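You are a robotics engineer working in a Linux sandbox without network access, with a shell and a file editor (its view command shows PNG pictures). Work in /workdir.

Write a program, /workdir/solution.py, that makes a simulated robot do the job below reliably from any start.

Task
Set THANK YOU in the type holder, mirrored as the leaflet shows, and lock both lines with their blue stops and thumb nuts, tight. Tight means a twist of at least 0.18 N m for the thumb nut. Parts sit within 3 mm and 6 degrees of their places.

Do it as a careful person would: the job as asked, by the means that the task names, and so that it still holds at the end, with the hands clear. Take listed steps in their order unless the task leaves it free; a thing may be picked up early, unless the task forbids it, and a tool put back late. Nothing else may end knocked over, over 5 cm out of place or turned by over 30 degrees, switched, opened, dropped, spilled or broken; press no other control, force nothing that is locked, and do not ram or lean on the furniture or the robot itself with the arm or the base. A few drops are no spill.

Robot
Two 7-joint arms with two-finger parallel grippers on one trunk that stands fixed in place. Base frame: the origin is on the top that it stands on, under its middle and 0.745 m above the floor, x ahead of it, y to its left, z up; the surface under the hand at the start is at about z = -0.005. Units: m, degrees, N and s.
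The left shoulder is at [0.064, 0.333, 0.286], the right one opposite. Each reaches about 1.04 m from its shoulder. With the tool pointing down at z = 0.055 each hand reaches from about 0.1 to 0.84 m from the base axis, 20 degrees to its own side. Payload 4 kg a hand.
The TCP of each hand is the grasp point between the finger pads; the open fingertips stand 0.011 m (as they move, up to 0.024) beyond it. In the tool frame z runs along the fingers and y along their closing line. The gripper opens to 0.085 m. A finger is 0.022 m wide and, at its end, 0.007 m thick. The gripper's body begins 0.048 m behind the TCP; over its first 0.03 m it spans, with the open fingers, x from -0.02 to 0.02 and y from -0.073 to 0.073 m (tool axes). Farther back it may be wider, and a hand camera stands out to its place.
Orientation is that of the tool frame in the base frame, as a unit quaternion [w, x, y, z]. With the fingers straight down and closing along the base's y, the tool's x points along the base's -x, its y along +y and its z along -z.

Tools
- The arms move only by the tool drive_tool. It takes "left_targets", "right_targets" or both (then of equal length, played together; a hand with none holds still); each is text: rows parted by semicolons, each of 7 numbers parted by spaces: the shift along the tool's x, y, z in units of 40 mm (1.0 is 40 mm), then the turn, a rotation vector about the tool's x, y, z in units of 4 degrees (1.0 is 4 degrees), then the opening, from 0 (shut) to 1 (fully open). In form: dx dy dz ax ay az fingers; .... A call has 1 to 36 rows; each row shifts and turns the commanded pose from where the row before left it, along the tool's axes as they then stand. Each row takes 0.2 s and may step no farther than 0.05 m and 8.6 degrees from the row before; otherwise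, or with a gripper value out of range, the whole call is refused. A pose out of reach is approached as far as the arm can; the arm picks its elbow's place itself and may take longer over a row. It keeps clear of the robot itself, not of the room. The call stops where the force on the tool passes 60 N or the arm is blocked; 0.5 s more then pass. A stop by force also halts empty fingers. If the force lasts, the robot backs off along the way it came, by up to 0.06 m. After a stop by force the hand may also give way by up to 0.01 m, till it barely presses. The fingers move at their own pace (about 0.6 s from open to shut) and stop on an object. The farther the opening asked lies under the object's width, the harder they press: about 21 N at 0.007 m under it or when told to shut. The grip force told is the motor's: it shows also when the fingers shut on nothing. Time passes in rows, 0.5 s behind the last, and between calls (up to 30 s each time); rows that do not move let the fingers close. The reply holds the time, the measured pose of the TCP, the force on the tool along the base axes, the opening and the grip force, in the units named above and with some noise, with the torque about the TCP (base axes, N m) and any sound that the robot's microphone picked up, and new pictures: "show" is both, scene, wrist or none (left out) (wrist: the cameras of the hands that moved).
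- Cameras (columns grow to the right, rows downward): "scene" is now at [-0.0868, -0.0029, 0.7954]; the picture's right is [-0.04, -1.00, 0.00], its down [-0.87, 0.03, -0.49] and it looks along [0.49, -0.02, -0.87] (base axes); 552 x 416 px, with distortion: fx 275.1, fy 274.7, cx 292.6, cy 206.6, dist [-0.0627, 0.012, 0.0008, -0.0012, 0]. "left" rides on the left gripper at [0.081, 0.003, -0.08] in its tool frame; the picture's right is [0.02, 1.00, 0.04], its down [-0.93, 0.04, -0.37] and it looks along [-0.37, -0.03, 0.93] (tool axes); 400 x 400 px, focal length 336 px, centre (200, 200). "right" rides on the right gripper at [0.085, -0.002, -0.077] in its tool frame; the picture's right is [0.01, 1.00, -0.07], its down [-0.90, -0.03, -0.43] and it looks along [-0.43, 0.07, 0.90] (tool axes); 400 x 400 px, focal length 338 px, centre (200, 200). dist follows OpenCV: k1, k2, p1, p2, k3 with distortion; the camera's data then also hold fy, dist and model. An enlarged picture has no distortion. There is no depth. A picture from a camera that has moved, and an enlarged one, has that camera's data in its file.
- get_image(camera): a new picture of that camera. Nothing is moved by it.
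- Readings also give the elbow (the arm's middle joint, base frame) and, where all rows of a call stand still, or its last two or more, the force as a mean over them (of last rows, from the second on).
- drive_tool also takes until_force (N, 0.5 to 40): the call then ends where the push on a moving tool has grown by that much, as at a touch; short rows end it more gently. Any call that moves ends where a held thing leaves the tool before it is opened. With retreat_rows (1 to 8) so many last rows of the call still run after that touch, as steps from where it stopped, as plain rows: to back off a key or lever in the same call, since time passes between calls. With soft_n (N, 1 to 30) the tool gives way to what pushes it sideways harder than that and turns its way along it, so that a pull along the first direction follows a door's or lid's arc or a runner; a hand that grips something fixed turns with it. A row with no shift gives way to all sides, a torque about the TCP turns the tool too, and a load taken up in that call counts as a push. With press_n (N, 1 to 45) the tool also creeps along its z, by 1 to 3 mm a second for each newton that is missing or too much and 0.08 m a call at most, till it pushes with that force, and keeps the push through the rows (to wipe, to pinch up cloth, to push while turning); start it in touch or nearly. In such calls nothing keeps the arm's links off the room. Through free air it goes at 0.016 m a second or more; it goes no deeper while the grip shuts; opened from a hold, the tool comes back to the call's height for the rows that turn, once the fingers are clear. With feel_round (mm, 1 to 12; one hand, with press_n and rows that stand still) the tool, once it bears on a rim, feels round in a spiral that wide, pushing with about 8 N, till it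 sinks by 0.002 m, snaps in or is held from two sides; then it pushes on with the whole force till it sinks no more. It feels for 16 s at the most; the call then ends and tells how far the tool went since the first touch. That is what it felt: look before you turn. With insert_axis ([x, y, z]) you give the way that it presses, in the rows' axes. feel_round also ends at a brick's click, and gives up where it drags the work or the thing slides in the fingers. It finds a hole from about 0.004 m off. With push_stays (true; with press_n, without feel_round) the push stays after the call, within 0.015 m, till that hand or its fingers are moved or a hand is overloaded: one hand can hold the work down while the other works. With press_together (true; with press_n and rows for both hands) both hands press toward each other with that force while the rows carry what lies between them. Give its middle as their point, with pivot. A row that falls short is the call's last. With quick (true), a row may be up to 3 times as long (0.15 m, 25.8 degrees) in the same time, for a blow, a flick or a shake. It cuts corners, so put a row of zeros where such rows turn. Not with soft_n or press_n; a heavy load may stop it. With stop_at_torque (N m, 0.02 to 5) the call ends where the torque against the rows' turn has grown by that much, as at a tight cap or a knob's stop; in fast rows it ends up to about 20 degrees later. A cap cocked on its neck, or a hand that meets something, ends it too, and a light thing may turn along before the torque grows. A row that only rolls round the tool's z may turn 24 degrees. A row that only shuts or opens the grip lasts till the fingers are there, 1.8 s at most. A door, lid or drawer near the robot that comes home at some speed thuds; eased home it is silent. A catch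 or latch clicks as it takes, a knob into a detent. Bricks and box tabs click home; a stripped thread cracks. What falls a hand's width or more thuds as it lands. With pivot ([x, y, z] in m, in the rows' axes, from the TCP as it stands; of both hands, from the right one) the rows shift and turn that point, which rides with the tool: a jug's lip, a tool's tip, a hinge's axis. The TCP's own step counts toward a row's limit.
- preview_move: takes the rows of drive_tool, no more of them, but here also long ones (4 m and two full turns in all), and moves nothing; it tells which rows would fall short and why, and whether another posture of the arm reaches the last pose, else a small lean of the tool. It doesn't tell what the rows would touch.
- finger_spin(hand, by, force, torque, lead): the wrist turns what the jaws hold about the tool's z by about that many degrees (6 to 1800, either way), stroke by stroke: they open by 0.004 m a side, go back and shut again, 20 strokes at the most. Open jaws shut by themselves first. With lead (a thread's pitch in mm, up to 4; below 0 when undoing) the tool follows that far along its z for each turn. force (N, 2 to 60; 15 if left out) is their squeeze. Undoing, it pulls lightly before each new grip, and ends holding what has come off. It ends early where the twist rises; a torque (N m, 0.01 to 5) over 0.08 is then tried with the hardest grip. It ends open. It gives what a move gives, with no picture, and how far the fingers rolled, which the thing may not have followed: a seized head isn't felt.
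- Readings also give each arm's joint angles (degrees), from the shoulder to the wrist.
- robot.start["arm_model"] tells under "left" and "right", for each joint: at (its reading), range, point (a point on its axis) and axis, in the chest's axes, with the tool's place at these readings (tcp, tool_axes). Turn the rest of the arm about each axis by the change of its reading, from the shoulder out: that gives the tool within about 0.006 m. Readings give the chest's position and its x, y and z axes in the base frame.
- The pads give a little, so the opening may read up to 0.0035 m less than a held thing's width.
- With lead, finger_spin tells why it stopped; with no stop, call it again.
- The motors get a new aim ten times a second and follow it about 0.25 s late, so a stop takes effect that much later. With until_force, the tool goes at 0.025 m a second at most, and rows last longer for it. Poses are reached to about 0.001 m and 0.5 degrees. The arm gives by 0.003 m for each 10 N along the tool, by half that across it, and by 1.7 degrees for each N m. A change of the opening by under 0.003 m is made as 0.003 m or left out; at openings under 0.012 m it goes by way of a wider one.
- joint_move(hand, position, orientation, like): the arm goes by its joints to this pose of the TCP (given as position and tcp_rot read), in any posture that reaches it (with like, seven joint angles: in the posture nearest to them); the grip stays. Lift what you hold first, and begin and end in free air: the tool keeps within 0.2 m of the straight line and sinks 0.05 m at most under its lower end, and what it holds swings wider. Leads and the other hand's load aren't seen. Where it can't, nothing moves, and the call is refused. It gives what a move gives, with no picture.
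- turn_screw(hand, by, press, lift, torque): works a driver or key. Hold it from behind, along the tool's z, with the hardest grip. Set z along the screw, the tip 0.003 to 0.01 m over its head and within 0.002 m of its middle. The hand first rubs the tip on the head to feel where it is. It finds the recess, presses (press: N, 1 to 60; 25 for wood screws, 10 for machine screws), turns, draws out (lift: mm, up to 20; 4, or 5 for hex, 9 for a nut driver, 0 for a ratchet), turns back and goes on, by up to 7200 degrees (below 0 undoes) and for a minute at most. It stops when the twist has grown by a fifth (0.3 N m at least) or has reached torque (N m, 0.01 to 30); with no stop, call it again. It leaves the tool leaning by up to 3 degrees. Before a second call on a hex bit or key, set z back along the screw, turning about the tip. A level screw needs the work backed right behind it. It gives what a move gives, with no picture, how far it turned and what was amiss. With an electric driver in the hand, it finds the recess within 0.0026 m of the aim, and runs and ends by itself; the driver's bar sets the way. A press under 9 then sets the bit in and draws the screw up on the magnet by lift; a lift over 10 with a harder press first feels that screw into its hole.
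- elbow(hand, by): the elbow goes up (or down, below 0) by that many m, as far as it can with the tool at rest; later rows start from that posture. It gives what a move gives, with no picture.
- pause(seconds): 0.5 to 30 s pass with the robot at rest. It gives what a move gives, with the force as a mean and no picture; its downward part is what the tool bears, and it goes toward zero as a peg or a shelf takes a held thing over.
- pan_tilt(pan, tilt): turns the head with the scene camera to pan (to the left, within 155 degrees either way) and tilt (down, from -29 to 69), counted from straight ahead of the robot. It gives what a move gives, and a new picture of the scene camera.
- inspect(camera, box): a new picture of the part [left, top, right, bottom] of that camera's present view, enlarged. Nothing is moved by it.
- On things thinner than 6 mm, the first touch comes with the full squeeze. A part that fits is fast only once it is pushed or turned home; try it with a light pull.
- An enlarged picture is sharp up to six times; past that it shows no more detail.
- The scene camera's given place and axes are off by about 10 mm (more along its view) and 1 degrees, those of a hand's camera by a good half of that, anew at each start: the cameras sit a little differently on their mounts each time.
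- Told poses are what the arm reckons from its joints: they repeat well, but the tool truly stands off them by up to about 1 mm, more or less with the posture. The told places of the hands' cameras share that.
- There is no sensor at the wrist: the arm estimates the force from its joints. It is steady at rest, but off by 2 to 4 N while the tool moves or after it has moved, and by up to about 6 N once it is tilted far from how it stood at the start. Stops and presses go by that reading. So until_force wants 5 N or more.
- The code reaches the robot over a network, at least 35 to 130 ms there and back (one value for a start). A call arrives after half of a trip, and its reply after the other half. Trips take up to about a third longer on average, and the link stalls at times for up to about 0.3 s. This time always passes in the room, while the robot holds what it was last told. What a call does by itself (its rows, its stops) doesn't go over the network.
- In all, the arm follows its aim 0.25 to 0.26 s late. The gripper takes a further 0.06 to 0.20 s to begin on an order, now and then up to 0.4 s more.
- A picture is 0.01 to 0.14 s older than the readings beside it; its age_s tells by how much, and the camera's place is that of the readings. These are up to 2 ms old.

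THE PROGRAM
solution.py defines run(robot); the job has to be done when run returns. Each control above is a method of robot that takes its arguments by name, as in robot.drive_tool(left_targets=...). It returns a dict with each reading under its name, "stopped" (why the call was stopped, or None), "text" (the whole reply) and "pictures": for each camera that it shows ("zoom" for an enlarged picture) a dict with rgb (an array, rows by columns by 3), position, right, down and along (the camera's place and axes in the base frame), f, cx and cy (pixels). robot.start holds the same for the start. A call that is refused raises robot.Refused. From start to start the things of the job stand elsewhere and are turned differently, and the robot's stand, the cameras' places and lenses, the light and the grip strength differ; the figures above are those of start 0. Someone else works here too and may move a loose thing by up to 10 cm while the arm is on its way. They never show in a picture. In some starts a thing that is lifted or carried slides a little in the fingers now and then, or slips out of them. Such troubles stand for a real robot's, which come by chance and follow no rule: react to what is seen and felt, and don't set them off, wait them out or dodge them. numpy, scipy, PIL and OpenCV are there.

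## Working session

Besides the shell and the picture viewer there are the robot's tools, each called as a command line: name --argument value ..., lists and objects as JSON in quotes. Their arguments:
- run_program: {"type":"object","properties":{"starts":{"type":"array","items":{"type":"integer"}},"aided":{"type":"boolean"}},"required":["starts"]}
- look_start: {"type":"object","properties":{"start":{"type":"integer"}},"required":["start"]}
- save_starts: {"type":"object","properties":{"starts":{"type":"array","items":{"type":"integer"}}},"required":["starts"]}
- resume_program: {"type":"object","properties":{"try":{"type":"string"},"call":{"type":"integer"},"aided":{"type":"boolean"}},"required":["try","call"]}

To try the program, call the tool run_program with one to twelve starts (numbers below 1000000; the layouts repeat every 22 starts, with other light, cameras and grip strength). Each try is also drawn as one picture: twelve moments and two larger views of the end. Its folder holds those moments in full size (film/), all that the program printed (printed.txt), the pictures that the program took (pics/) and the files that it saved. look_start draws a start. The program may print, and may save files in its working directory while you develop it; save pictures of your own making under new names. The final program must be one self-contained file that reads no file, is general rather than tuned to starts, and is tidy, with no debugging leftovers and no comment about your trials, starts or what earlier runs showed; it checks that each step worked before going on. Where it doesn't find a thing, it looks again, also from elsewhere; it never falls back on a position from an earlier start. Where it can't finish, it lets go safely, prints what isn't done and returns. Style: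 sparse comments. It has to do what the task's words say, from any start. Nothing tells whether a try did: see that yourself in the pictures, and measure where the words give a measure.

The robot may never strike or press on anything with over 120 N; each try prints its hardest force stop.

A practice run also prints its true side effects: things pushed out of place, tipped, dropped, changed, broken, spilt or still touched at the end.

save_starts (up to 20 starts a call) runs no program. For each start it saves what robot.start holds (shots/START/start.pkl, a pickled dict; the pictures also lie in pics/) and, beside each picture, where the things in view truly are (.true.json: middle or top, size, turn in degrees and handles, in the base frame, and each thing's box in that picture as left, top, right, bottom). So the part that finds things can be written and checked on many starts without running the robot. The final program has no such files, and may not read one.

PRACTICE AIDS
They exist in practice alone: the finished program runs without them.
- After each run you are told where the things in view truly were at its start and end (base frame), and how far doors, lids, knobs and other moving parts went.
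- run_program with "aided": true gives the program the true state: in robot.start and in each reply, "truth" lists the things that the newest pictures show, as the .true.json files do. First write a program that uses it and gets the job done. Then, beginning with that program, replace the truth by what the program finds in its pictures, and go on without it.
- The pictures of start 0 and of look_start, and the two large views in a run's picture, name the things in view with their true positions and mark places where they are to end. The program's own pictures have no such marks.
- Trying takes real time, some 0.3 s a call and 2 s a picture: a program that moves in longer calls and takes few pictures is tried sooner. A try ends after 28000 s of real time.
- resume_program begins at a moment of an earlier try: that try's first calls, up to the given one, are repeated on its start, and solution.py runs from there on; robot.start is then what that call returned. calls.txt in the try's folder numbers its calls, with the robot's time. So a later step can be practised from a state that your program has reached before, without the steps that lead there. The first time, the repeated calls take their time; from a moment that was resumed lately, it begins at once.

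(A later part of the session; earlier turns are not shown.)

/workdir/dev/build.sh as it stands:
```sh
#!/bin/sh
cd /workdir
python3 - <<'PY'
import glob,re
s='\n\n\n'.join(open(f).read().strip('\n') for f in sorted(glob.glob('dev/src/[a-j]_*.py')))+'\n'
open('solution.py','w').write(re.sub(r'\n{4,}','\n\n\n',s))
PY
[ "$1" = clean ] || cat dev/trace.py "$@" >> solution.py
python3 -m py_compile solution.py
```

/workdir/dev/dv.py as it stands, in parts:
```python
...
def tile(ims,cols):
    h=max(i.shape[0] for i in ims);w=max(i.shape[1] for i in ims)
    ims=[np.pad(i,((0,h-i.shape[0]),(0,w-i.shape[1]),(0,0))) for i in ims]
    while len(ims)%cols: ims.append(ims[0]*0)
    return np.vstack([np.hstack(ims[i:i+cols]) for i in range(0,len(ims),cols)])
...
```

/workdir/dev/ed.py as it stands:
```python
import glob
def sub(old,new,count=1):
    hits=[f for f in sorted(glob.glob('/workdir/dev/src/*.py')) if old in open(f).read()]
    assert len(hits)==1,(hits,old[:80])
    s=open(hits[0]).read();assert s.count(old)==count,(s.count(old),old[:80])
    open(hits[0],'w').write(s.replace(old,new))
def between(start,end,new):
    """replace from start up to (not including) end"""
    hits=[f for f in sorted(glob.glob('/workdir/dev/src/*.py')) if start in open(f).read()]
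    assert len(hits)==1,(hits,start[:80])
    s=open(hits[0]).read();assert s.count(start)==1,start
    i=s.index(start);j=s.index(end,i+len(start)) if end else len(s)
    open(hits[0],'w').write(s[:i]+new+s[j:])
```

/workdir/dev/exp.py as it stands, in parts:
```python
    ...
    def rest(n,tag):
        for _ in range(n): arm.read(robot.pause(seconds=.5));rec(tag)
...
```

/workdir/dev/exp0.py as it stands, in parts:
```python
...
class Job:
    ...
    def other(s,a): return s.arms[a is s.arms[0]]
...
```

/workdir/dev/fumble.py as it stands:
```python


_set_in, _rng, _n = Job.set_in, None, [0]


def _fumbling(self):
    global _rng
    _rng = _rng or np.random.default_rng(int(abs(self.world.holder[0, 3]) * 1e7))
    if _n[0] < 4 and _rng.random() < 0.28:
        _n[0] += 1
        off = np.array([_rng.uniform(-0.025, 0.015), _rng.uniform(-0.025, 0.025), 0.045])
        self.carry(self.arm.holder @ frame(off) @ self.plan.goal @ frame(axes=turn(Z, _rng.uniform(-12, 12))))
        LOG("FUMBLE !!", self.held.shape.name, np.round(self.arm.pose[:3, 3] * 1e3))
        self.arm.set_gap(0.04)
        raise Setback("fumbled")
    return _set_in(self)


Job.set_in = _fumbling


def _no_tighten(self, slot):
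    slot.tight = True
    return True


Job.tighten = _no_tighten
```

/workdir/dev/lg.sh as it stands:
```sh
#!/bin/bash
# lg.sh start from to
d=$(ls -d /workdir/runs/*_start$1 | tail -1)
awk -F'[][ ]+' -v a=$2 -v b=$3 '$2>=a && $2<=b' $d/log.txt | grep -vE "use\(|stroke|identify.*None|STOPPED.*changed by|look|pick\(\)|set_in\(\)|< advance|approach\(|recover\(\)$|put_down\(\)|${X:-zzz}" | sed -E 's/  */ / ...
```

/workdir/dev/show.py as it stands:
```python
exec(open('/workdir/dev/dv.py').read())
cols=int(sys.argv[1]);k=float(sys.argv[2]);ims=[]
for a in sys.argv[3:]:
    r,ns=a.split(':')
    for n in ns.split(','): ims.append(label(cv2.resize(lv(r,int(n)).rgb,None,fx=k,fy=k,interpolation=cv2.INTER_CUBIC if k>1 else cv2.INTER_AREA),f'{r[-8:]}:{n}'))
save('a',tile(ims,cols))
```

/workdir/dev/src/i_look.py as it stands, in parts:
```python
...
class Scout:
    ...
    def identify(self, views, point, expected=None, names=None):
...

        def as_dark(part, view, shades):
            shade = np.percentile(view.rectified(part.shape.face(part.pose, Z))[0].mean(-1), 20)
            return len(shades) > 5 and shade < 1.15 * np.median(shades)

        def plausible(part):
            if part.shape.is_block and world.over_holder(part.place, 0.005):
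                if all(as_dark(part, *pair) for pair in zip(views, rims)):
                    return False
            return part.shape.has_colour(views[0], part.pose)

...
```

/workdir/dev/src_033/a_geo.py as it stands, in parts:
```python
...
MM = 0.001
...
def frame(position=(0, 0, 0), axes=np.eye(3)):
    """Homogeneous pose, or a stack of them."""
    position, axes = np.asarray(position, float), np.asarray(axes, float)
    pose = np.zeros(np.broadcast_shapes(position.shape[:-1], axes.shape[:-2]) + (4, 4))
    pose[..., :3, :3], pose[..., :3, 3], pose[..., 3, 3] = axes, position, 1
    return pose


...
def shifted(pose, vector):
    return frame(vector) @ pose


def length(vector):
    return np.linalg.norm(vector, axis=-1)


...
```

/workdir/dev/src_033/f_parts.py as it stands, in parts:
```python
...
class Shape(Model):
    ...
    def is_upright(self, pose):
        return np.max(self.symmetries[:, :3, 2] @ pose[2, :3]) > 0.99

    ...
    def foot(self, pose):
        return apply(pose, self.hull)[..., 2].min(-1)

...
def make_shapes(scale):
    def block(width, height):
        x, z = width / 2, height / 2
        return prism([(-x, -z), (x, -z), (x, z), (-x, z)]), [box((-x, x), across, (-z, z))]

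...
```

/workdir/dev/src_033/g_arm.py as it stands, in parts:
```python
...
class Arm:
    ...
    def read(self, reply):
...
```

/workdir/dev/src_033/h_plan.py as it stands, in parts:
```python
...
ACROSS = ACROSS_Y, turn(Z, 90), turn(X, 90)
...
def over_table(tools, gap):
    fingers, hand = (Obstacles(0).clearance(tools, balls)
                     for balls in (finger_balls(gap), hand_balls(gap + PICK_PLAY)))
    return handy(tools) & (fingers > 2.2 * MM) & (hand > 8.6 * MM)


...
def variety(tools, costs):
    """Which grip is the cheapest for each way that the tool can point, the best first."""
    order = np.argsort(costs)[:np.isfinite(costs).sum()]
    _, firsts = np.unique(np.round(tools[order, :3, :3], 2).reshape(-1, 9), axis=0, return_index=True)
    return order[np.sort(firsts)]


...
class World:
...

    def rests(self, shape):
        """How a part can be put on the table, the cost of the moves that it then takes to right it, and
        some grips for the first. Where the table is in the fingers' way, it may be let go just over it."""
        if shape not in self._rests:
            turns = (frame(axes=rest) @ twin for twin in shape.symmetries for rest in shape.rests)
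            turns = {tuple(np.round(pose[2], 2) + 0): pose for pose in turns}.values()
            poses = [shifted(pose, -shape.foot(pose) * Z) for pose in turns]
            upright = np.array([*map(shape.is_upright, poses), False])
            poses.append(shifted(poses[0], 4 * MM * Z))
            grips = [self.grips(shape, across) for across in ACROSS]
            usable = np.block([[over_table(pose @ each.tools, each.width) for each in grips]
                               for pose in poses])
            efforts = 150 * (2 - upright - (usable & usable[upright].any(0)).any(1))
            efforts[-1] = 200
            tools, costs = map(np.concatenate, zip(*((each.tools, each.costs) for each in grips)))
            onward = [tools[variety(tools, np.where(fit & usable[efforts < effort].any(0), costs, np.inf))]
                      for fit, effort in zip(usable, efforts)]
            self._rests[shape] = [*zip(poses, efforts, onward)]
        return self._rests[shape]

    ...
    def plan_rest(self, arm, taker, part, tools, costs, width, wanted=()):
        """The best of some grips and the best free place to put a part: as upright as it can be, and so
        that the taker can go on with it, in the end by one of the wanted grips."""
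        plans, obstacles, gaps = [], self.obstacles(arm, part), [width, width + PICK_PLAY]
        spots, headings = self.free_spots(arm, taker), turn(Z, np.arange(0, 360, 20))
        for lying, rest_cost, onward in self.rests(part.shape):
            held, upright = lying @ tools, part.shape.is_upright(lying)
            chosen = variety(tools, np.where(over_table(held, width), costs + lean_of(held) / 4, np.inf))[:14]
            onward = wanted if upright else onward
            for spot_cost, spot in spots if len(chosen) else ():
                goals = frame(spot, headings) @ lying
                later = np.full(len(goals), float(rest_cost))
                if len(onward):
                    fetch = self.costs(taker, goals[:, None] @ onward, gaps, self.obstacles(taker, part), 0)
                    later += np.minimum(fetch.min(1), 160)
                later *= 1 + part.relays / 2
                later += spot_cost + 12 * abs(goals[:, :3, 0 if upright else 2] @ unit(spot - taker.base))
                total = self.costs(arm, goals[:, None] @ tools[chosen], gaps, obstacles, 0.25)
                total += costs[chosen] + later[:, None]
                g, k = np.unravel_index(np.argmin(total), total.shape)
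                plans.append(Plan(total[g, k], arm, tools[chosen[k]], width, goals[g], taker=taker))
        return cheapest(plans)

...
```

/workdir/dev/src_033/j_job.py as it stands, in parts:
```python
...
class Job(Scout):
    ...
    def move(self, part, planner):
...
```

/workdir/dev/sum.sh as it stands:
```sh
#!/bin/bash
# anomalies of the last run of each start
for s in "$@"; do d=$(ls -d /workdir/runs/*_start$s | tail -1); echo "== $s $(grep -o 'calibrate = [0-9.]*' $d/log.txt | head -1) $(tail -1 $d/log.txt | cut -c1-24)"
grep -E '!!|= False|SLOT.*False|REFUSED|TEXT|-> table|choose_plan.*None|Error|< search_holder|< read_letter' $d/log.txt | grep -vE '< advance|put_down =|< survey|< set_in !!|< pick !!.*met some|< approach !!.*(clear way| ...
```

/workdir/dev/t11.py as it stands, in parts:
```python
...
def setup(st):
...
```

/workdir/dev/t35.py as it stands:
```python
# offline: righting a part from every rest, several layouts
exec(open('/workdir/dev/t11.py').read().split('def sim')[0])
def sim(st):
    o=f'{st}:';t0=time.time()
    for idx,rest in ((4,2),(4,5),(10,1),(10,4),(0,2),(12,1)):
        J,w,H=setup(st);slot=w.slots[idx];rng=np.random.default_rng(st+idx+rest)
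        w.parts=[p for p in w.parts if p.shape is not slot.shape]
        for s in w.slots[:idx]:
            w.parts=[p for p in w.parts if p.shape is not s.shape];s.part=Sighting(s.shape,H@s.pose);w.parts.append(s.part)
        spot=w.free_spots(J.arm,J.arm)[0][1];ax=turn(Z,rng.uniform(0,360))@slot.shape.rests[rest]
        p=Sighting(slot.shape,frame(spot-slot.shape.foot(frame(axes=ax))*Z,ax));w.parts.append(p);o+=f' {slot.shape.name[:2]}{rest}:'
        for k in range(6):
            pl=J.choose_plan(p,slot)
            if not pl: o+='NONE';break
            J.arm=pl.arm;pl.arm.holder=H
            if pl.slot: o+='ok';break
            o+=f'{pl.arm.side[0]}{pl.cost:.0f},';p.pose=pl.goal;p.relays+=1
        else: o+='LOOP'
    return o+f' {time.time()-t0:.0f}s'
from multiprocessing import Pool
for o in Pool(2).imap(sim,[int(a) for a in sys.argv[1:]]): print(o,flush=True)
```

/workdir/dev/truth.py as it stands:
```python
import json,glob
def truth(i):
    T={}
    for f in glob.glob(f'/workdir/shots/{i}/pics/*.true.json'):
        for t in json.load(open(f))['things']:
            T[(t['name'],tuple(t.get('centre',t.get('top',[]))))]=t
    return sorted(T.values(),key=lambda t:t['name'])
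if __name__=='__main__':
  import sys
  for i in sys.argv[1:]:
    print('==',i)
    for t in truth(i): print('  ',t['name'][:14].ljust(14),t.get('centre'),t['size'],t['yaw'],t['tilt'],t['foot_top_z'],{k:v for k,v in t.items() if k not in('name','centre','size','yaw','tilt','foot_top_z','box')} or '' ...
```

```bash
cd /workdir && dev/build.sh clean; N=400 W=105 dev/sum.sh 15 | tail -52 | head -24; N=16 W=105 dev/sum.sh 17; grep -c FUMBLE runs/033_*/log.txt
```

```text
== 15 calibrate = 0.9078 [ 916   2409s] cpu 998.4
[ 98] FUMBLE !! long [ 360. -498. 87.]
[ 105] < search_holder = True 
[ 153] FUMBLE !! H [ 372. -433. 86.]
[ 160] < search_holder = True 
[ 163] < read_letter = <H [ 348.6 -453. 21.5] yaw-171.1 tilt90 s0.81 m82> 
[ 163] choose_plan(the H 1) = <plan right c173 lean90 -> table [ 0.248 -0.008 0.005]> 
[ 177] choose_plan(the H 1) = <plan right c75 lean60 -> table [ 0.348 -0.058 0.007]> 
[ 224] travel !! the held thing left the tool
[ 276] FUMBLE !! K [ 358. -411. 90.]
[ 283] < search_holder = True 
[ 285] < read_letter = <K [ 350. -418.4 20.4] yaw-40.8 tilt68 s0.90 m82> 
[ 285] choose_plan(the K 1) = <plan right c188 lean90 -> table [0.168 0.012 0.007]> 
[ 299] choose_plan(the K 1) = <plan right c73 lean40 -> table [ 0.308 -0.068 0.007]> 
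[ 365] < pick !! the held thing left the tool
[ 427] choose_plan(the stop 2) = <plan left c50 lean10 -> table [ 0.248 -0.008 0.006]> 
[ 494] choose_plan(the nut 1) = <plan right c65 lean30 -> table [ 0.308 -0.068 0.003]> 
[ 517] FUMBLE !! nut [ 336. -389. 87.]
[ 537] < search_holder = False 
[ 547] choose_plan(the nut 1) = <plan right c326 lean90 -> table [ 0.308 -0.068 0.008]> 
[ 561] choose_plan(the nut 1) = <plan right c471 lean90 -> table [0.208 0.012 0.008]> 
[ 575] choose_plan(the nut 1) = <plan right c620 lean90 -> table [ 0.308 -0.068 0.008]> 
[ 589] choose_plan(the nut 1) = <plan right c771 lean90 -> table [0.208 0.012 0.008]> 
[ 603] choose_plan(the nut 1) = <plan right c920 lean90 -> table [ 0.308 -0.068 0.008]> 
== 17 calibrate = 0.9775 [ 699   1682s] cpu 797.0
[ 80] choose_plan(the long 2) = <plan right c60 lean30 -> table [ 0.29 -0.057 0.001]> 
[ 117] choose_plan(the T 1) = <plan right c53 lean30 -> table [ 0.29 -0.057 0.003]> 
[ 140] FUMBLE !! T [ 360. -431. 85.]
[ 147] < search_holder = True 
[ 147] choose_plan(the T 1) = <plan right c67 lean40 -> table [ 0.29 -0.057 0.003]> 
[ 172] FUMBLE !! T [ 369. -437. 83.]
[ 180] < search_holder = True 
[ 182] < read_letter = <T [ 398.9 -432.9 17.1] yaw17.2 tilt90 s0.95 m80> 
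[ 182] choose_plan(the T 1) = <plan right c123 lean60 -> table [ 0.38 -0.647 0.003]> 
[ 227] FUMBLE !! H [ 353. -429. 84.]
[ 234] < search_holder = True 
[ 421] travel !! the right arm fell short
[ 442] < search_holder = True 
[ 456] look([ 0.1077 -0.2958 -0.0025], [0.22, 0.28]) = False 
[ 458] look([ 0.0222 -0.3759 -0.0033], [0.22, 0.28]) = False 
[ 635] look([ 0.1077 -0.2958 -0.0025], [0.22, 0.28]) = False 
runs/033_start1/log.txt:3
runs/033_start10/log.txt:3
runs/033_start13/log.txt:2
runs/033_start14/log.txt:4
runs/033_start15/log.txt:4
runs/033_start17/log.txt:3
runs/033_start4/log.txt:4
runs/033_start7/log.txt:2
```

```bash
cd /workdir && X="travel|overlook|advance|recover|lower|reach|survey" N=12 W=110 dev/lg.sh 17 228 260;  X="travel|overlook|advance|recover|lower|reach|survey" N=12 W=110 dev/lg.sh 17 436 446; cat > dev/t36.py <<'EOF'
exec(open('/workdir/dev/t11.py').read().split('def sim')[0])
J,w,H=setup(2)
for s in (.88,.9,.9078,.92,.94,.96,.98,1,1.03):
  S=make_shapes(s);print(s,[(n[:5],[(int(c),len(o)) for p,c,o in w.rests(S[n])][1:5]) for n in ('nut','stop','short spacing block')])
EOF
python3 dev/t36.py;  python3 dev/show.py 2 0.9 17:232,234
```

```text
[ 230] find(H, [ 0.3532 -0.4287 0. ])
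[ 230] search_holder(., [ 0.3532 -0.4287 0. ], [0.15 0.3 0. ])
[ 234] id = <H [ 378.2 -426.2 18. ] yaw-90.9 tilt156 s0.79 m85 illegible> 
[ 234] < search_holder = True 
[ 234] read_letter()
[ 236] id = <H [ 379.1 -429.2 17.9] yaw87.8 tilt64 s0.90 m43 illegible> 
[ 239] id = <H [ 381.4 -426.8 23.3] yaw-88.8 tilt162 s0.79 m48 illegible> 
[ 241] id = <T [ 390.7 -445. 13.6] yaw-46.5 tilt0 s0.96 m52> 
[ 248] id = <Y [ 219.5 -519.1 2.6] yaw-62.2 tilt0 s0.93 m112> 
[ 249] id = <N [ 486. -476.2 2.6] yaw27.4 tilt0 s0.99 m128> 
[ 251] id = <A [ 457. -385.5 2.6] yaw83.9 tilt0 s0.98 m125> 
[ 252] id = <K [ 414.8 -339.3 2.6] yaw-125.2 tilt0 s0.99 m126> 
[ 438] id = <T [ 390. -445.3 13.6] yaw-44.9 tilt0 s0.94 m145> 
[ 438] id = <long [ 358.2 -481. 12.2] yaw133.9 tilt0 s0.94 m113> 
[ 438] id = <U [ 386.6 -449.4 13.6] yaw-45.4 tilt0 s0.70 m52> 
[ 438] id = <T [ 390. -445.2 13.6] yaw-44.9 tilt0 s0.95 m144> 
[ 438] id = <long [ 358.2 -481. 12.2] yaw133.9 tilt0 s0.94 m113> 
[ 438] id = <T [ 390. -445.2 13.6] yaw-44.9 tilt0 s0.94 m145> 
[ 442] id = <H [ 377.1 -425.4 17.8] yaw-89.1 tilt106 s0.82 m110 illegible> 
[ 442] < search_holder = True 
[ 442] read_letter()
[ 444] id = <H [ 377. -426.9 17.9] yaw-88.4 tilt107 s0.85 m65 illegible> 
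[ 446] id = <H [ 376.5 -425.9 17.1] yaw-88.2 tilt161 s0.85 m54 illegible> 
0.88 [('nut', [(300, 0), (300, 0), (300, 0), (300, 0)]), ('stop', [(300, 6), (150, 4), (300, 6), (300, 0)]), ('short', [(150, 8), (300, 4), (150, 8), (300, 4)])]
0.9 [('nut', [(300, 1), (300, 0), (300, 0), (300, 0)]), ('stop', [(300, 7), (150, 4), (300, 7), (300, 0)]), ('short', [(150, 8), (300, 4), (150, 8), (300, 5)])]
0.9078 [('nut', [(300, 1), (300, 0), (300, 0), (300, 0)]), ('stop', [(300, 7), (150, 4), (300, 7), (300, 0)]), ('short', [(150, 8), (300, 4), (150, 8), (300, 5)])]
0.92 [('nut', [(300, 1), (300, 0), (300, 1), (300, 0)]), ('stop', [(300, 8), (150, 4), (300, 8), (300, 0)]), ('short', [(150, 8), (300, 4), (150, 8), (300, 5)])]
0.94 [('nut', [(300, 1), (300, 0), (300, 1), (300, 0)]), ('stop', [(300, 8), (150, 4), (300, 8), (300, 1)]), ('short', [(150, 8), (150, 2), (150, 8), (150, 2)])]
0.96 [('nut', [(300, 2), (300, 0), (300, 1), (300, 0)]), ('stop', [(300, 8), (150, 4), (300, 8), (300, 1)]), ('short', [(150, 8), (150, 2), (150, 8), (150, 2)])]
0.98 [('nut', [(300, 2), (300, 0), (300, 1), (300, 0)]), ('stop', [(300, 8), (150, 4), (300, 8), (300, 1)]), ('short', [(150, 8), (150, 2), (150, 8), (150, 2)])]
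1 [('nut', [(300, 2), (300, 0), (300, 2), (300, 0)]), ('stop', [(300, 8), (150, 4), (300, 8), (300, 1)]), ('short', [(150, 8), (150, 2), (150, 8), (150, 2)])]
1.03 [('nut', [(300, 4), (300, 0), (300, 3), (300, 0)]), ('stop', [(150, 1), (150, 5), (150, 1), (300, 1)]), ('short', [(150, 8), (150, 2), (150, 8), (150, 2)])]
```

View /workdir/dev/a.png

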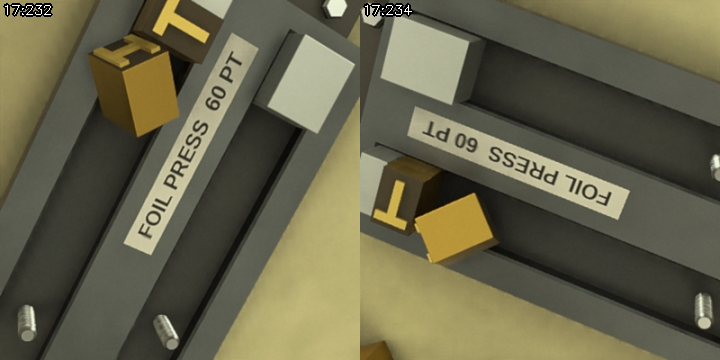

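```bash
cd /workdir && cat > dev/e.py <<'EOF'
from ed import *
between("    def rests(self, shape):","        return self._rests[shape]",'''    def rests(self, shape):
        """How a part can be put on the table: the cost of the moves that it then takes to right it, its pose
        and grips for the first move. Where the table is in the fingers' way, it is let go just over it."""
        if shape not in self._rests:
            turns = (frame(axes=rest) @ twin for twin in shape.symmetries for rest in shape.rests)
            turns = {tuple(np.round(pose[2], 2) + 0): pose for pose in turns}.values()
            poses = [shifted(pose, (drop - shape.foot(pose)) * Z) for drop in (0, 7 * MM) for pose in turns]
            grips = [self.grips(shape, across) for across in ACROSS]
            tools, costs = map(np.concatenate, zip(*((each.tools, each.costs) for each in grips)))
            puts = np.block([[over_table(pose @ each.tools, each.width) for each in grips] for pose in poses])
            takes = np.tile(puts[:len(turns)], (2, 1))
            moving = np.array([not shape.is_upright(pose) for pose in poses])
            efforts, dropping = 300 * moving, np.repeat([0, 200], len(turns))
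            for _ in range(4):
                efforts = dropping + moving * (150 + np.where(takes @ puts.T, efforts, 900).min(1))
            onward = [tools[variety(tools, np.where(fit & puts[efforts < effort].any(0), costs, np.inf))]
                      for fit, effort in zip(takes, efforts - dropping)]
            self._rests[shape] = sorted(zip(efforts, poses, onward), key=lambda rest: rest[0])
''')
sub('''        for lying, rest_cost, onward in self.rests(part.shape):
''','''        for effort, lying, onward in self.rests(part.shape):
            if any(plan.cost < effort for plan in plans):
                break
''')
sub("float(rest_cost)","float(effort)")
sub('''        def plausible(part):
''','''        def plausible(part):
            if any(length(part.place - other.place) < 8 * MM for other in neighbours):
                return False
''')
sub('''
        def as_dark(part, view, shades):''','''        neighbours = [other for other in world.parts if (expected or names) and any(other.place != point)]

        def as_dark(part, view, shades):''')
EOF
python3 dev/e.py; awk 'length>110' dev/src/*.py; cat > dev/t36.py <<'EOF'
exec(open('/workdir/dev/t11.py').read().split('def sim')[0])
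J,w,H=setup(2)
for s in (.88,.92,.96,1.03):
  S=make_shapes(s);print(s,*[n[:5]+': '+' '.join(f'{c}/{len(o)}' for c,p,o in w.rests(S[n])[:8]) for n in ('nut','stop','short spacing block','T')],sep=' | ')
EOF
python3 dev/t36.py; timeout 500 python3 dev/t35.py 18 15 3 6
```

```text
0.88 | nut: 0/0 200/0 350/4 350/4 350/4 350/4 500/22 500/22 | stop: 0/0 150/4 200/0 300/8 300/8 350/4 500/1 500/8 | short: 0/0 0/0 150/8 150/8 200/0 200/0 300/10 300/10 | T: 0/0 150/4 150/4 150/4 150/4 200/0 300/16 350/4
0.92 | nut: 0/0 200/0 350/4 350/4 350/4 350/4 500/22 500/22 | stop: 0/0 150/4 200/0 300/8 300/8 350/4 500/1 500/8 | short: 0/0 0/0 150/8 150/8 200/0 200/0 300/10 300/10 | T: 0/0 150/4 150/4 150/4 150/4 200/0 300/16 350/4
0.96 | nut: 0/0 200/0 350/4 350/4 350/4 350/4 500/22 500/22 | stop: 0/0 150/4 200/0 300/8 300/8 300/1 350/4 500/8 | short: 0/0 0/0 150/8 150/2 150/8 150/2 200/0 200/0 | T: 0/0 150/4 150/4 150/4 150/4 200/0 300/16 350/4
1.03 | nut: 0/0 200/0 350/4 350/4 350/4 350/4 500/22 500/22 | stop: 0/0 150/1 150/5 150/1 200/0 300/1 350/1 350/5 | short: 0/0 0/0 150/8 150/2 150/8 150/2 200/0 200/0 | T: 0/0 150/4 150/4 150/4 150/4 200/0 300/16 350/4
18: A2:r60,ok A5:r211,r58,ok st1:r225,r60,ok st4:r321,r384,r59,ok sh2:r183,r159,ok nu1:r273,ok 119s
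15: A2:r171,r65,ok A5:r217,r67,ok st1:r238,r66,ok st4:r331,r393,r60,ok sh2:r170,ok nu1:r282,ok 90s
3: A2:r168,r62,ok A5:r217,r67,ok st1:r234,r55,ok st4:r329,r387,r62,ok sh2:r188,r162,ok nu1:r278,ok 108s
6: A2:r80,ok A5:r226,r103,ok st1:r330,r343,r72,ok st4:r336,r487,r456,r72,ok sh2:r193,r135,ok nu1:r383,ok 229s
```

```bash
cd /workdir && dev/build.sh dev/fumble.py; cp -r dev/src dev/src_034
```

```text
(no output)
```

run_program --starts '[15,17,18,19,21]'

```text
start 15: the program ran to its end; ended at 1303 s after 573 calls; force stops 0; side effects: none; picture: runs/034_start15/film.png
truly, at the start (base frame, m): letter t type middle [0.657, -0.637, 0.008], turned 42.0 degrees; letter h type middle [0.349, -0.727, 0.008], turned -52.0 degrees; letter a type middle [0.618, -0.614, 0.008], turned 97.0 degrees; letter n type middle [0.266, -0.28, 0.008], turned -28.0 degrees; letter y type middle [0.545, -0.595, 0.008], turned -159.0 degrees; letter o type middle [0.397, -0.62, 0.016], turned -141.0 degrees; letter u type middle [0.333, -0.61, 0.008], turned -160.0 degrees; short spacing block middle [0.238, -0.632, 0.006], turned 10.0 degrees; end stop middle [0.175, -0.553, 0.006], turned -133.0 degrees; long spacing block middle [0.34, -0.53, 0.006], turned 20.0 degrees; end stop middle [0.053, -0.167, 0.006], turned 138.0 degrees; thumb nut middle [0.221, -0.352, 0.003], turned -13.0 degrees; leaflet middle [0.537, -0.301, 0.122], turned -42.0 degrees; type board middle [0.472, -0.646, 0.001], turned -51.0 degrees
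truly, at the end (base frame, m): letter t type middle [0.399, -0.467, 0.019], turned -45.0 degrees; letter h type middle [0.388, -0.456, 0.019], turned -45.0 degrees; letter a type middle [0.377, -0.445, 0.019], turned -45.0 degrees; letter n type middle [0.365, -0.433, 0.019], turned -45.0 degrees; letter k type middle [0.354, -0.422, 0.019], turned -45.0 degrees; letter y type middle [0.355, -0.487, 0.019], turned -46.0 degrees; letter o type middle [0.344, -0.475, 0.019], turned 134.0 degrees; letter u type middle [0.332, -0.463, 0.019], turned -47.0 degrees; short spacing block middle [0.406, -0.475, 0.017], turned -45.0 degrees; end stop middle [0.332, -0.4, 0.017], turned -45.0 degrees; long spacing block middle [0.37, -0.501, 0.017], turned -45.0 degrees; end stop middle [0.31, -0.441, 0.017], turned -45.0 degrees; thumb nut middle [0.304, -0.435, 0.026], turned -48.0 degrees; thumb nut middle [0.326, -0.393, 0.026], turned 1.0 degrees; leaflet middle [0.537, -0.301, 0.122], turned -42.0 degrees
THANK YOU is set and both lines are locked.

start 17: the program ran to its end; ended at 1220 s after 513 calls; force stops 0; side effects: none; picture: runs/034_start17/film.png
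truly, at the start (base frame, m): 
truly, at the end (base frame, m): letter t type middle [0.39, -0.446, 0.015], turned -47.0 degrees; letter h type middle [0.379, -0.435, 0.015], turned 133.0 degrees; letter a type middle [0.367, -0.422, 0.015], turned -46.0 degrees; letter n type middle [0.355, -0.409, 0.015], turned -46.0 degrees; letter k type middle [0.344, -0.397, 0.015], turned -46.0 degrees; letter y type middle [0.344, -0.467, 0.015], turned -47.0 degrees; letter o type middle [0.331, -0.454, 0.015], turned -47.0 degrees; letter u type middle [0.319, -0.441, 0.015], turned -46.0 degrees; short spacing block middle [0.398, -0.456, 0.013], turned -47.0 degrees; end stop middle [0.296, -0.416, 0.013], turned -46.0 degrees; long spacing block middle [0.358, -0.483, 0.013], turned -47.0 degrees; end stop middle [0.321, -0.373, 0.013], turned -46.0 degrees; thumb nut middle [0.289, -0.409, 0.023], turned 134.0 degrees; thumb nut middle [0.313, -0.365, 0.023], turned -50.0 degrees; leaflet middle [0.539, -0.259, 0.115], turned -48.0 degrees
THANK YOU is set and both lines are locked.

start 18: the program ran to its end; ended at 1181 s after 521 calls; force stops 0; side effects: none; picture: runs/034_start18/film.png
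truly, at the start (base frame, m): letter t type middle [0.214, -0.415, 0.002], turned 104.0 degrees; letter h type middle [0.428, -0.69, 0.002], turned 13.0 degrees; letter a type middle [0.602, -0.611, 0.002], turned -35.0 degrees; letter n type middle [0.22, -0.349, 0.002], turned -154.0 degrees; letter k type middle [0.283, -0.488, 0.002], turned -145.0 degrees; letter y type middle [0.501, -0.372, 0.002], turned 139.0 degrees; letter o type middle [0.33, -0.649, 0.002], turned -19.0 degrees; letter u type middle [0.446, -0.492, 0.01], turned -79.0 degrees; short spacing block middle [0.309, -0.537, 0.0], turned -177.0 degrees; end stop middle [0.232, -0.492, 0.0], turned 45.0 degrees; long spacing block middle [0.221, -0.183, 0.0], turned -10.0 degrees; end stop middle [0.312, -0.429, 0.0], turned 8.0 degrees; thumb nut middle [0.447, -0.311, -0.003], turned -25.0 degrees; thumb nut middle [0.366, -0.234, -0.003], turned -4.0 degrees; leaflet middle [0.524, -0.132, 0.13], turned -38.0 degrees; type board middle [0.51, -0.52, -0.005], turned -38.0 degrees
truly, at the end (base frame, m): letter h type middle [0.392, -0.366, 0.013], turned -46.0 degrees; letter a type middle [0.381, -0.354, 0.013], turned -46.0 degrees; letter n type middle [0.369, -0.342, 0.013], turned 134.0 degrees; letter k type middle [0.358, -0.331, 0.013], turned -46.0 degrees; letter y type middle [0.359, -0.395, 0.013], turned -46.0 degrees; letter o type middle [0.347, -0.383, 0.013], turned -46.0 degrees; letter u type middle [0.336, -0.371, 0.013], turned -46.0 degrees; end stop middle [0.315, -0.35, 0.011], turned -46.0 degrees; long spacing block middle [0.373, -0.41, 0.011], turned -46.0 degrees; end stop middle [0.337, -0.308, 0.011], turned -46.0 degrees; thumb nut middle [0.33, -0.301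, 0.022], turned -94.0 degrees; thumb nut middle [0.308, -0.342, 0.022], turned -63.0 degrees; leaflet middle [0.524, -0.132, 0.13], turned -38.0 degrees
THANK YOU is set and both lines are locked.

start 19: the program ran to its end; ended at 1499 s after 604 calls; force stops 0; side effects: none; picture: runs/034_start19/film.png
truly, at the start (base frame, m): letter h type middle [0.298, -0.484, 0.005], turned 36.0 degrees; letter a type middle [0.283, -0.435, 0.005], turned -29.0 degrees; letter n type middle [0.464, -0.522, 0.012], turned -133.0 degrees; letter k type middle [0.531, -0.443, 0.005], turned 134.0 degrees; letter o type middle [0.459, -0.41, 0.005], turned -146.0 degrees; letter u type middle [0.573, -0.626, 0.005], turned -16.0 degrees; short spacing block middle [0.221, -0.224, 0.003], turned -21.0 degrees; end stop middle [0.227, -0.45, 0.003], turned -156.0 degrees; long spacing block middle [0.272, -0.189, 0.003], turned -138.0 degrees; end stop middle [0.337, -0.205, 0.003], turned 44.0 degrees; thumb nut middle [0.459, -0.346, -0.001], turned -123.0 degrees; thumb nut middle [0.205, -0.284, -0.001], turned 178.0 degrees; leaflet middle [0.517, -0.154, 0.13], turned -43.0 degrees; type board middle [0.471, -0.561, -0.002], turned -45.0 degrees
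truly, at the end (base frame, m): letter t type middle [0.381, -0.388, 0.016], turned -50.0 degrees; letter h type middle [0.372, -0.377, 0.016], turned -50.0 degrees; letter a type middle [0.362, -0.364, 0.016], turned -50.0 degrees; letter n type middle [0.351, -0.352, 0.016], turned -50.0 degrees; letter k type middle [0.341, -0.34, 0.016], turned -50.0 degrees; letter y type middle [0.337, -0.404, 0.016], turned -50.0 degrees; letter o type middle [0.326, -0.392, 0.016], turned 131.0 degrees; letter u type middle [0.316, -0.379, 0.016], turned -50.0 degrees; short spacing block middle [0.389, -0.397, 0.014], turned -50.0 degrees; end stop middle [0.322, -0.316, 0.014], turned -50.0 degrees; long spacing block middle [0.35, -0.42, 0.014], turned -50.0 degrees; end stop middle [0.296, -0.355, 0.014], turned -50.0 degrees; thumb nut middle [0.315, -0.309, 0.024], turned -174.0 degrees; thumb nut middle [0.29, -0.348, 0.024], turned -128.0 degrees
THANK YOU is set and both lines are locked.

start 21: the program ran to its end; ended at 1556 s after 611 calls; force stops 0; side effects: none; picture: runs/034_start21/film.png
truly, at the start (base frame, m): letter t type middle [0.642, 0.508, 0.016], turned 75.0 degrees; letter h type middle [0.733, 0.376, 0.008], turned -72.0 degrees; letter a type middle [0.616, 0.237, 0.008], turned 122.0 degrees; letter n type middle [0.359, 0.103, 0.008], turned -114.0 degrees; letter k type middle [0.656, 0.261, 0.008], turned 166.0 degrees; letter y type middle [0.403, 0.371, 0.008], turned -34.0 degrees; letter o type middle [0.705, 0.457, 0.016], turned -61.0 degrees; letter u type middle [0.464, 0.167, 0.008], turned 117.0 degrees; short spacing block middle [0.346, -0.026, 0.006], turned 94.0 degrees; end stop middle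 [0.407, -0.022, 0.006], turned 103.0 degrees; long spacing block middle [0.516, 0.169, 0.006], turned 141.0 degrees; end stop middle [0.291, 0.258, 0.006], turned 144.0 degrees; thumb nut middle [0.345, 0.336, 0.002], turned -125.0 degrees; thumb nut middle [0.322, 0.155, 0.002], turned -160.0 degrees; leaflet middle [0.331, 0.532, 0.134], turned 50.0 degrees; type board middle [0.632, 0.436, 0.001], turned 48.0 degrees
truly, at the end (base frame, m): letter t type middle [0.443, 0.324, 0.019], turned 46.0 degrees; letter h type middle [0.433, 0.313, 0.019], turned 46.0 degrees; letter a type middle [0.421, 0.301, 0.019], turned 46.0 degrees; letter n type middle [0.409, 0.288, 0.019], turned -134.0 degrees; letter k type middle [0.398, 0.277, 0.019], turned 46.0 degrees; letter y type middle [0.465, 0.28, 0.019], turned 46.0 degrees; letter o type middle [0.453, 0.267, 0.019], turned -134.0 degrees; letter u type middle [0.441, 0.255, 0.019], turned 47.0 degrees; short spacing block middle [0.451, 0.332, 0.017], turned -134.0 degrees; end stop middle [0.419, 0.232, 0.017], turned 46.0 degrees; long spacing block middle [0.479, 0.295, 0.017], turned -134.0 degrees; end stop middle [0.377, 0.254, 0.017], turned 46.0 degrees; thumb nut middle [0.369, 0.246, 0.027], turned -29.0 degrees; thumb nut middle [0.412, 0.225, 0.027], turned 8.0 degrees
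THANK YOU is set and both lines are locked.
```

```bash
cd /workdir && dev/build.sh clean && wc -l solution.py && awk 'length>110' solution.py; grep -nE 'open\(|pickle|truth|LOG|print\(|imwrite|time\.' solution.py; grep -n '#' solution.py | grep -v -- '-----'; sed -n 1,22p solution.py; python3 -m pyflakes solution.py 2>&1 | head; python3 - <<'EOF'
import ast,re,collections
s=open('/workdir/solution.py').read();t=ast.parse(s)
words=collections.Counter(re.findall(r'\w+',s))
names={n.name for n in ast.walk(t) if isinstance(n,(ast.FunctionDef,ast.ClassDef))}|{n.id for n in ast.walk(t) if isinstance(n,ast.Name)}
print([n for n in names if words[n]<2 and n not in dir(__builtins__)])
EOF
md5sum solution.py; cp solution.py dev/final_035.py
```

```text
2250 solution.py
2246:        print("THANK YOU is set and both lines are locked.")
2248:        print(f"Stopped because {reason}. Not done: {'; '.join(job.undone())}.")
463:        weights = 1 + (strokes[:, 0, 2] > place[2] + 2.5 * MM).astype(np.float32)  # upper edges show best
477:# Its frame lies on its top, between the channels' closed ends; x points away from the studs
478:# and y toward the first line. Sizes are nominal, in mm, and are scaled to what is seen.
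598:# Sizes are nominal, in mm. A part's frame lies in its middle, with the holder's axes when set.
605:# Width and clockwise outline of each letter; outlines that start at x = 0 are mirrored there.
789:    # One picture tells depth poorly; within that doubt, a short and mostly downward slide is likeliest.
905:    # The sheet is ruled into four by two panels under a title.
1883:TWIST = 0.22  # N m: the 0.18 that counts as tight, and a margin for the arm's reading
2188:        # The nut pushes the gripping hand toward its true axis.
"""Sets THANK YOU in the type holder and locks both lines with stops and thumb nuts."""

import copy
import itertools
from collections import Counter
from contextlib import suppress
from dataclasses import dataclass, replace

import cv2
import numpy as np
from scipy import ndimage
from scipy.optimize import least_squares
from scipy.spatial.transform import Rotation

MM = 0.001
X, Y, Z = np.eye(3)
CUBE = np.array(list(itertools.product((-1, 0, 1), repeat=3)))


# ---------------------------------------------------------------- geometry

def turn(axis, degrees):
python3.13: No module named pyflakes
['__str__']
2437b9b8ddd92d7e1ee49bad06d93aa2  solution.py
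```

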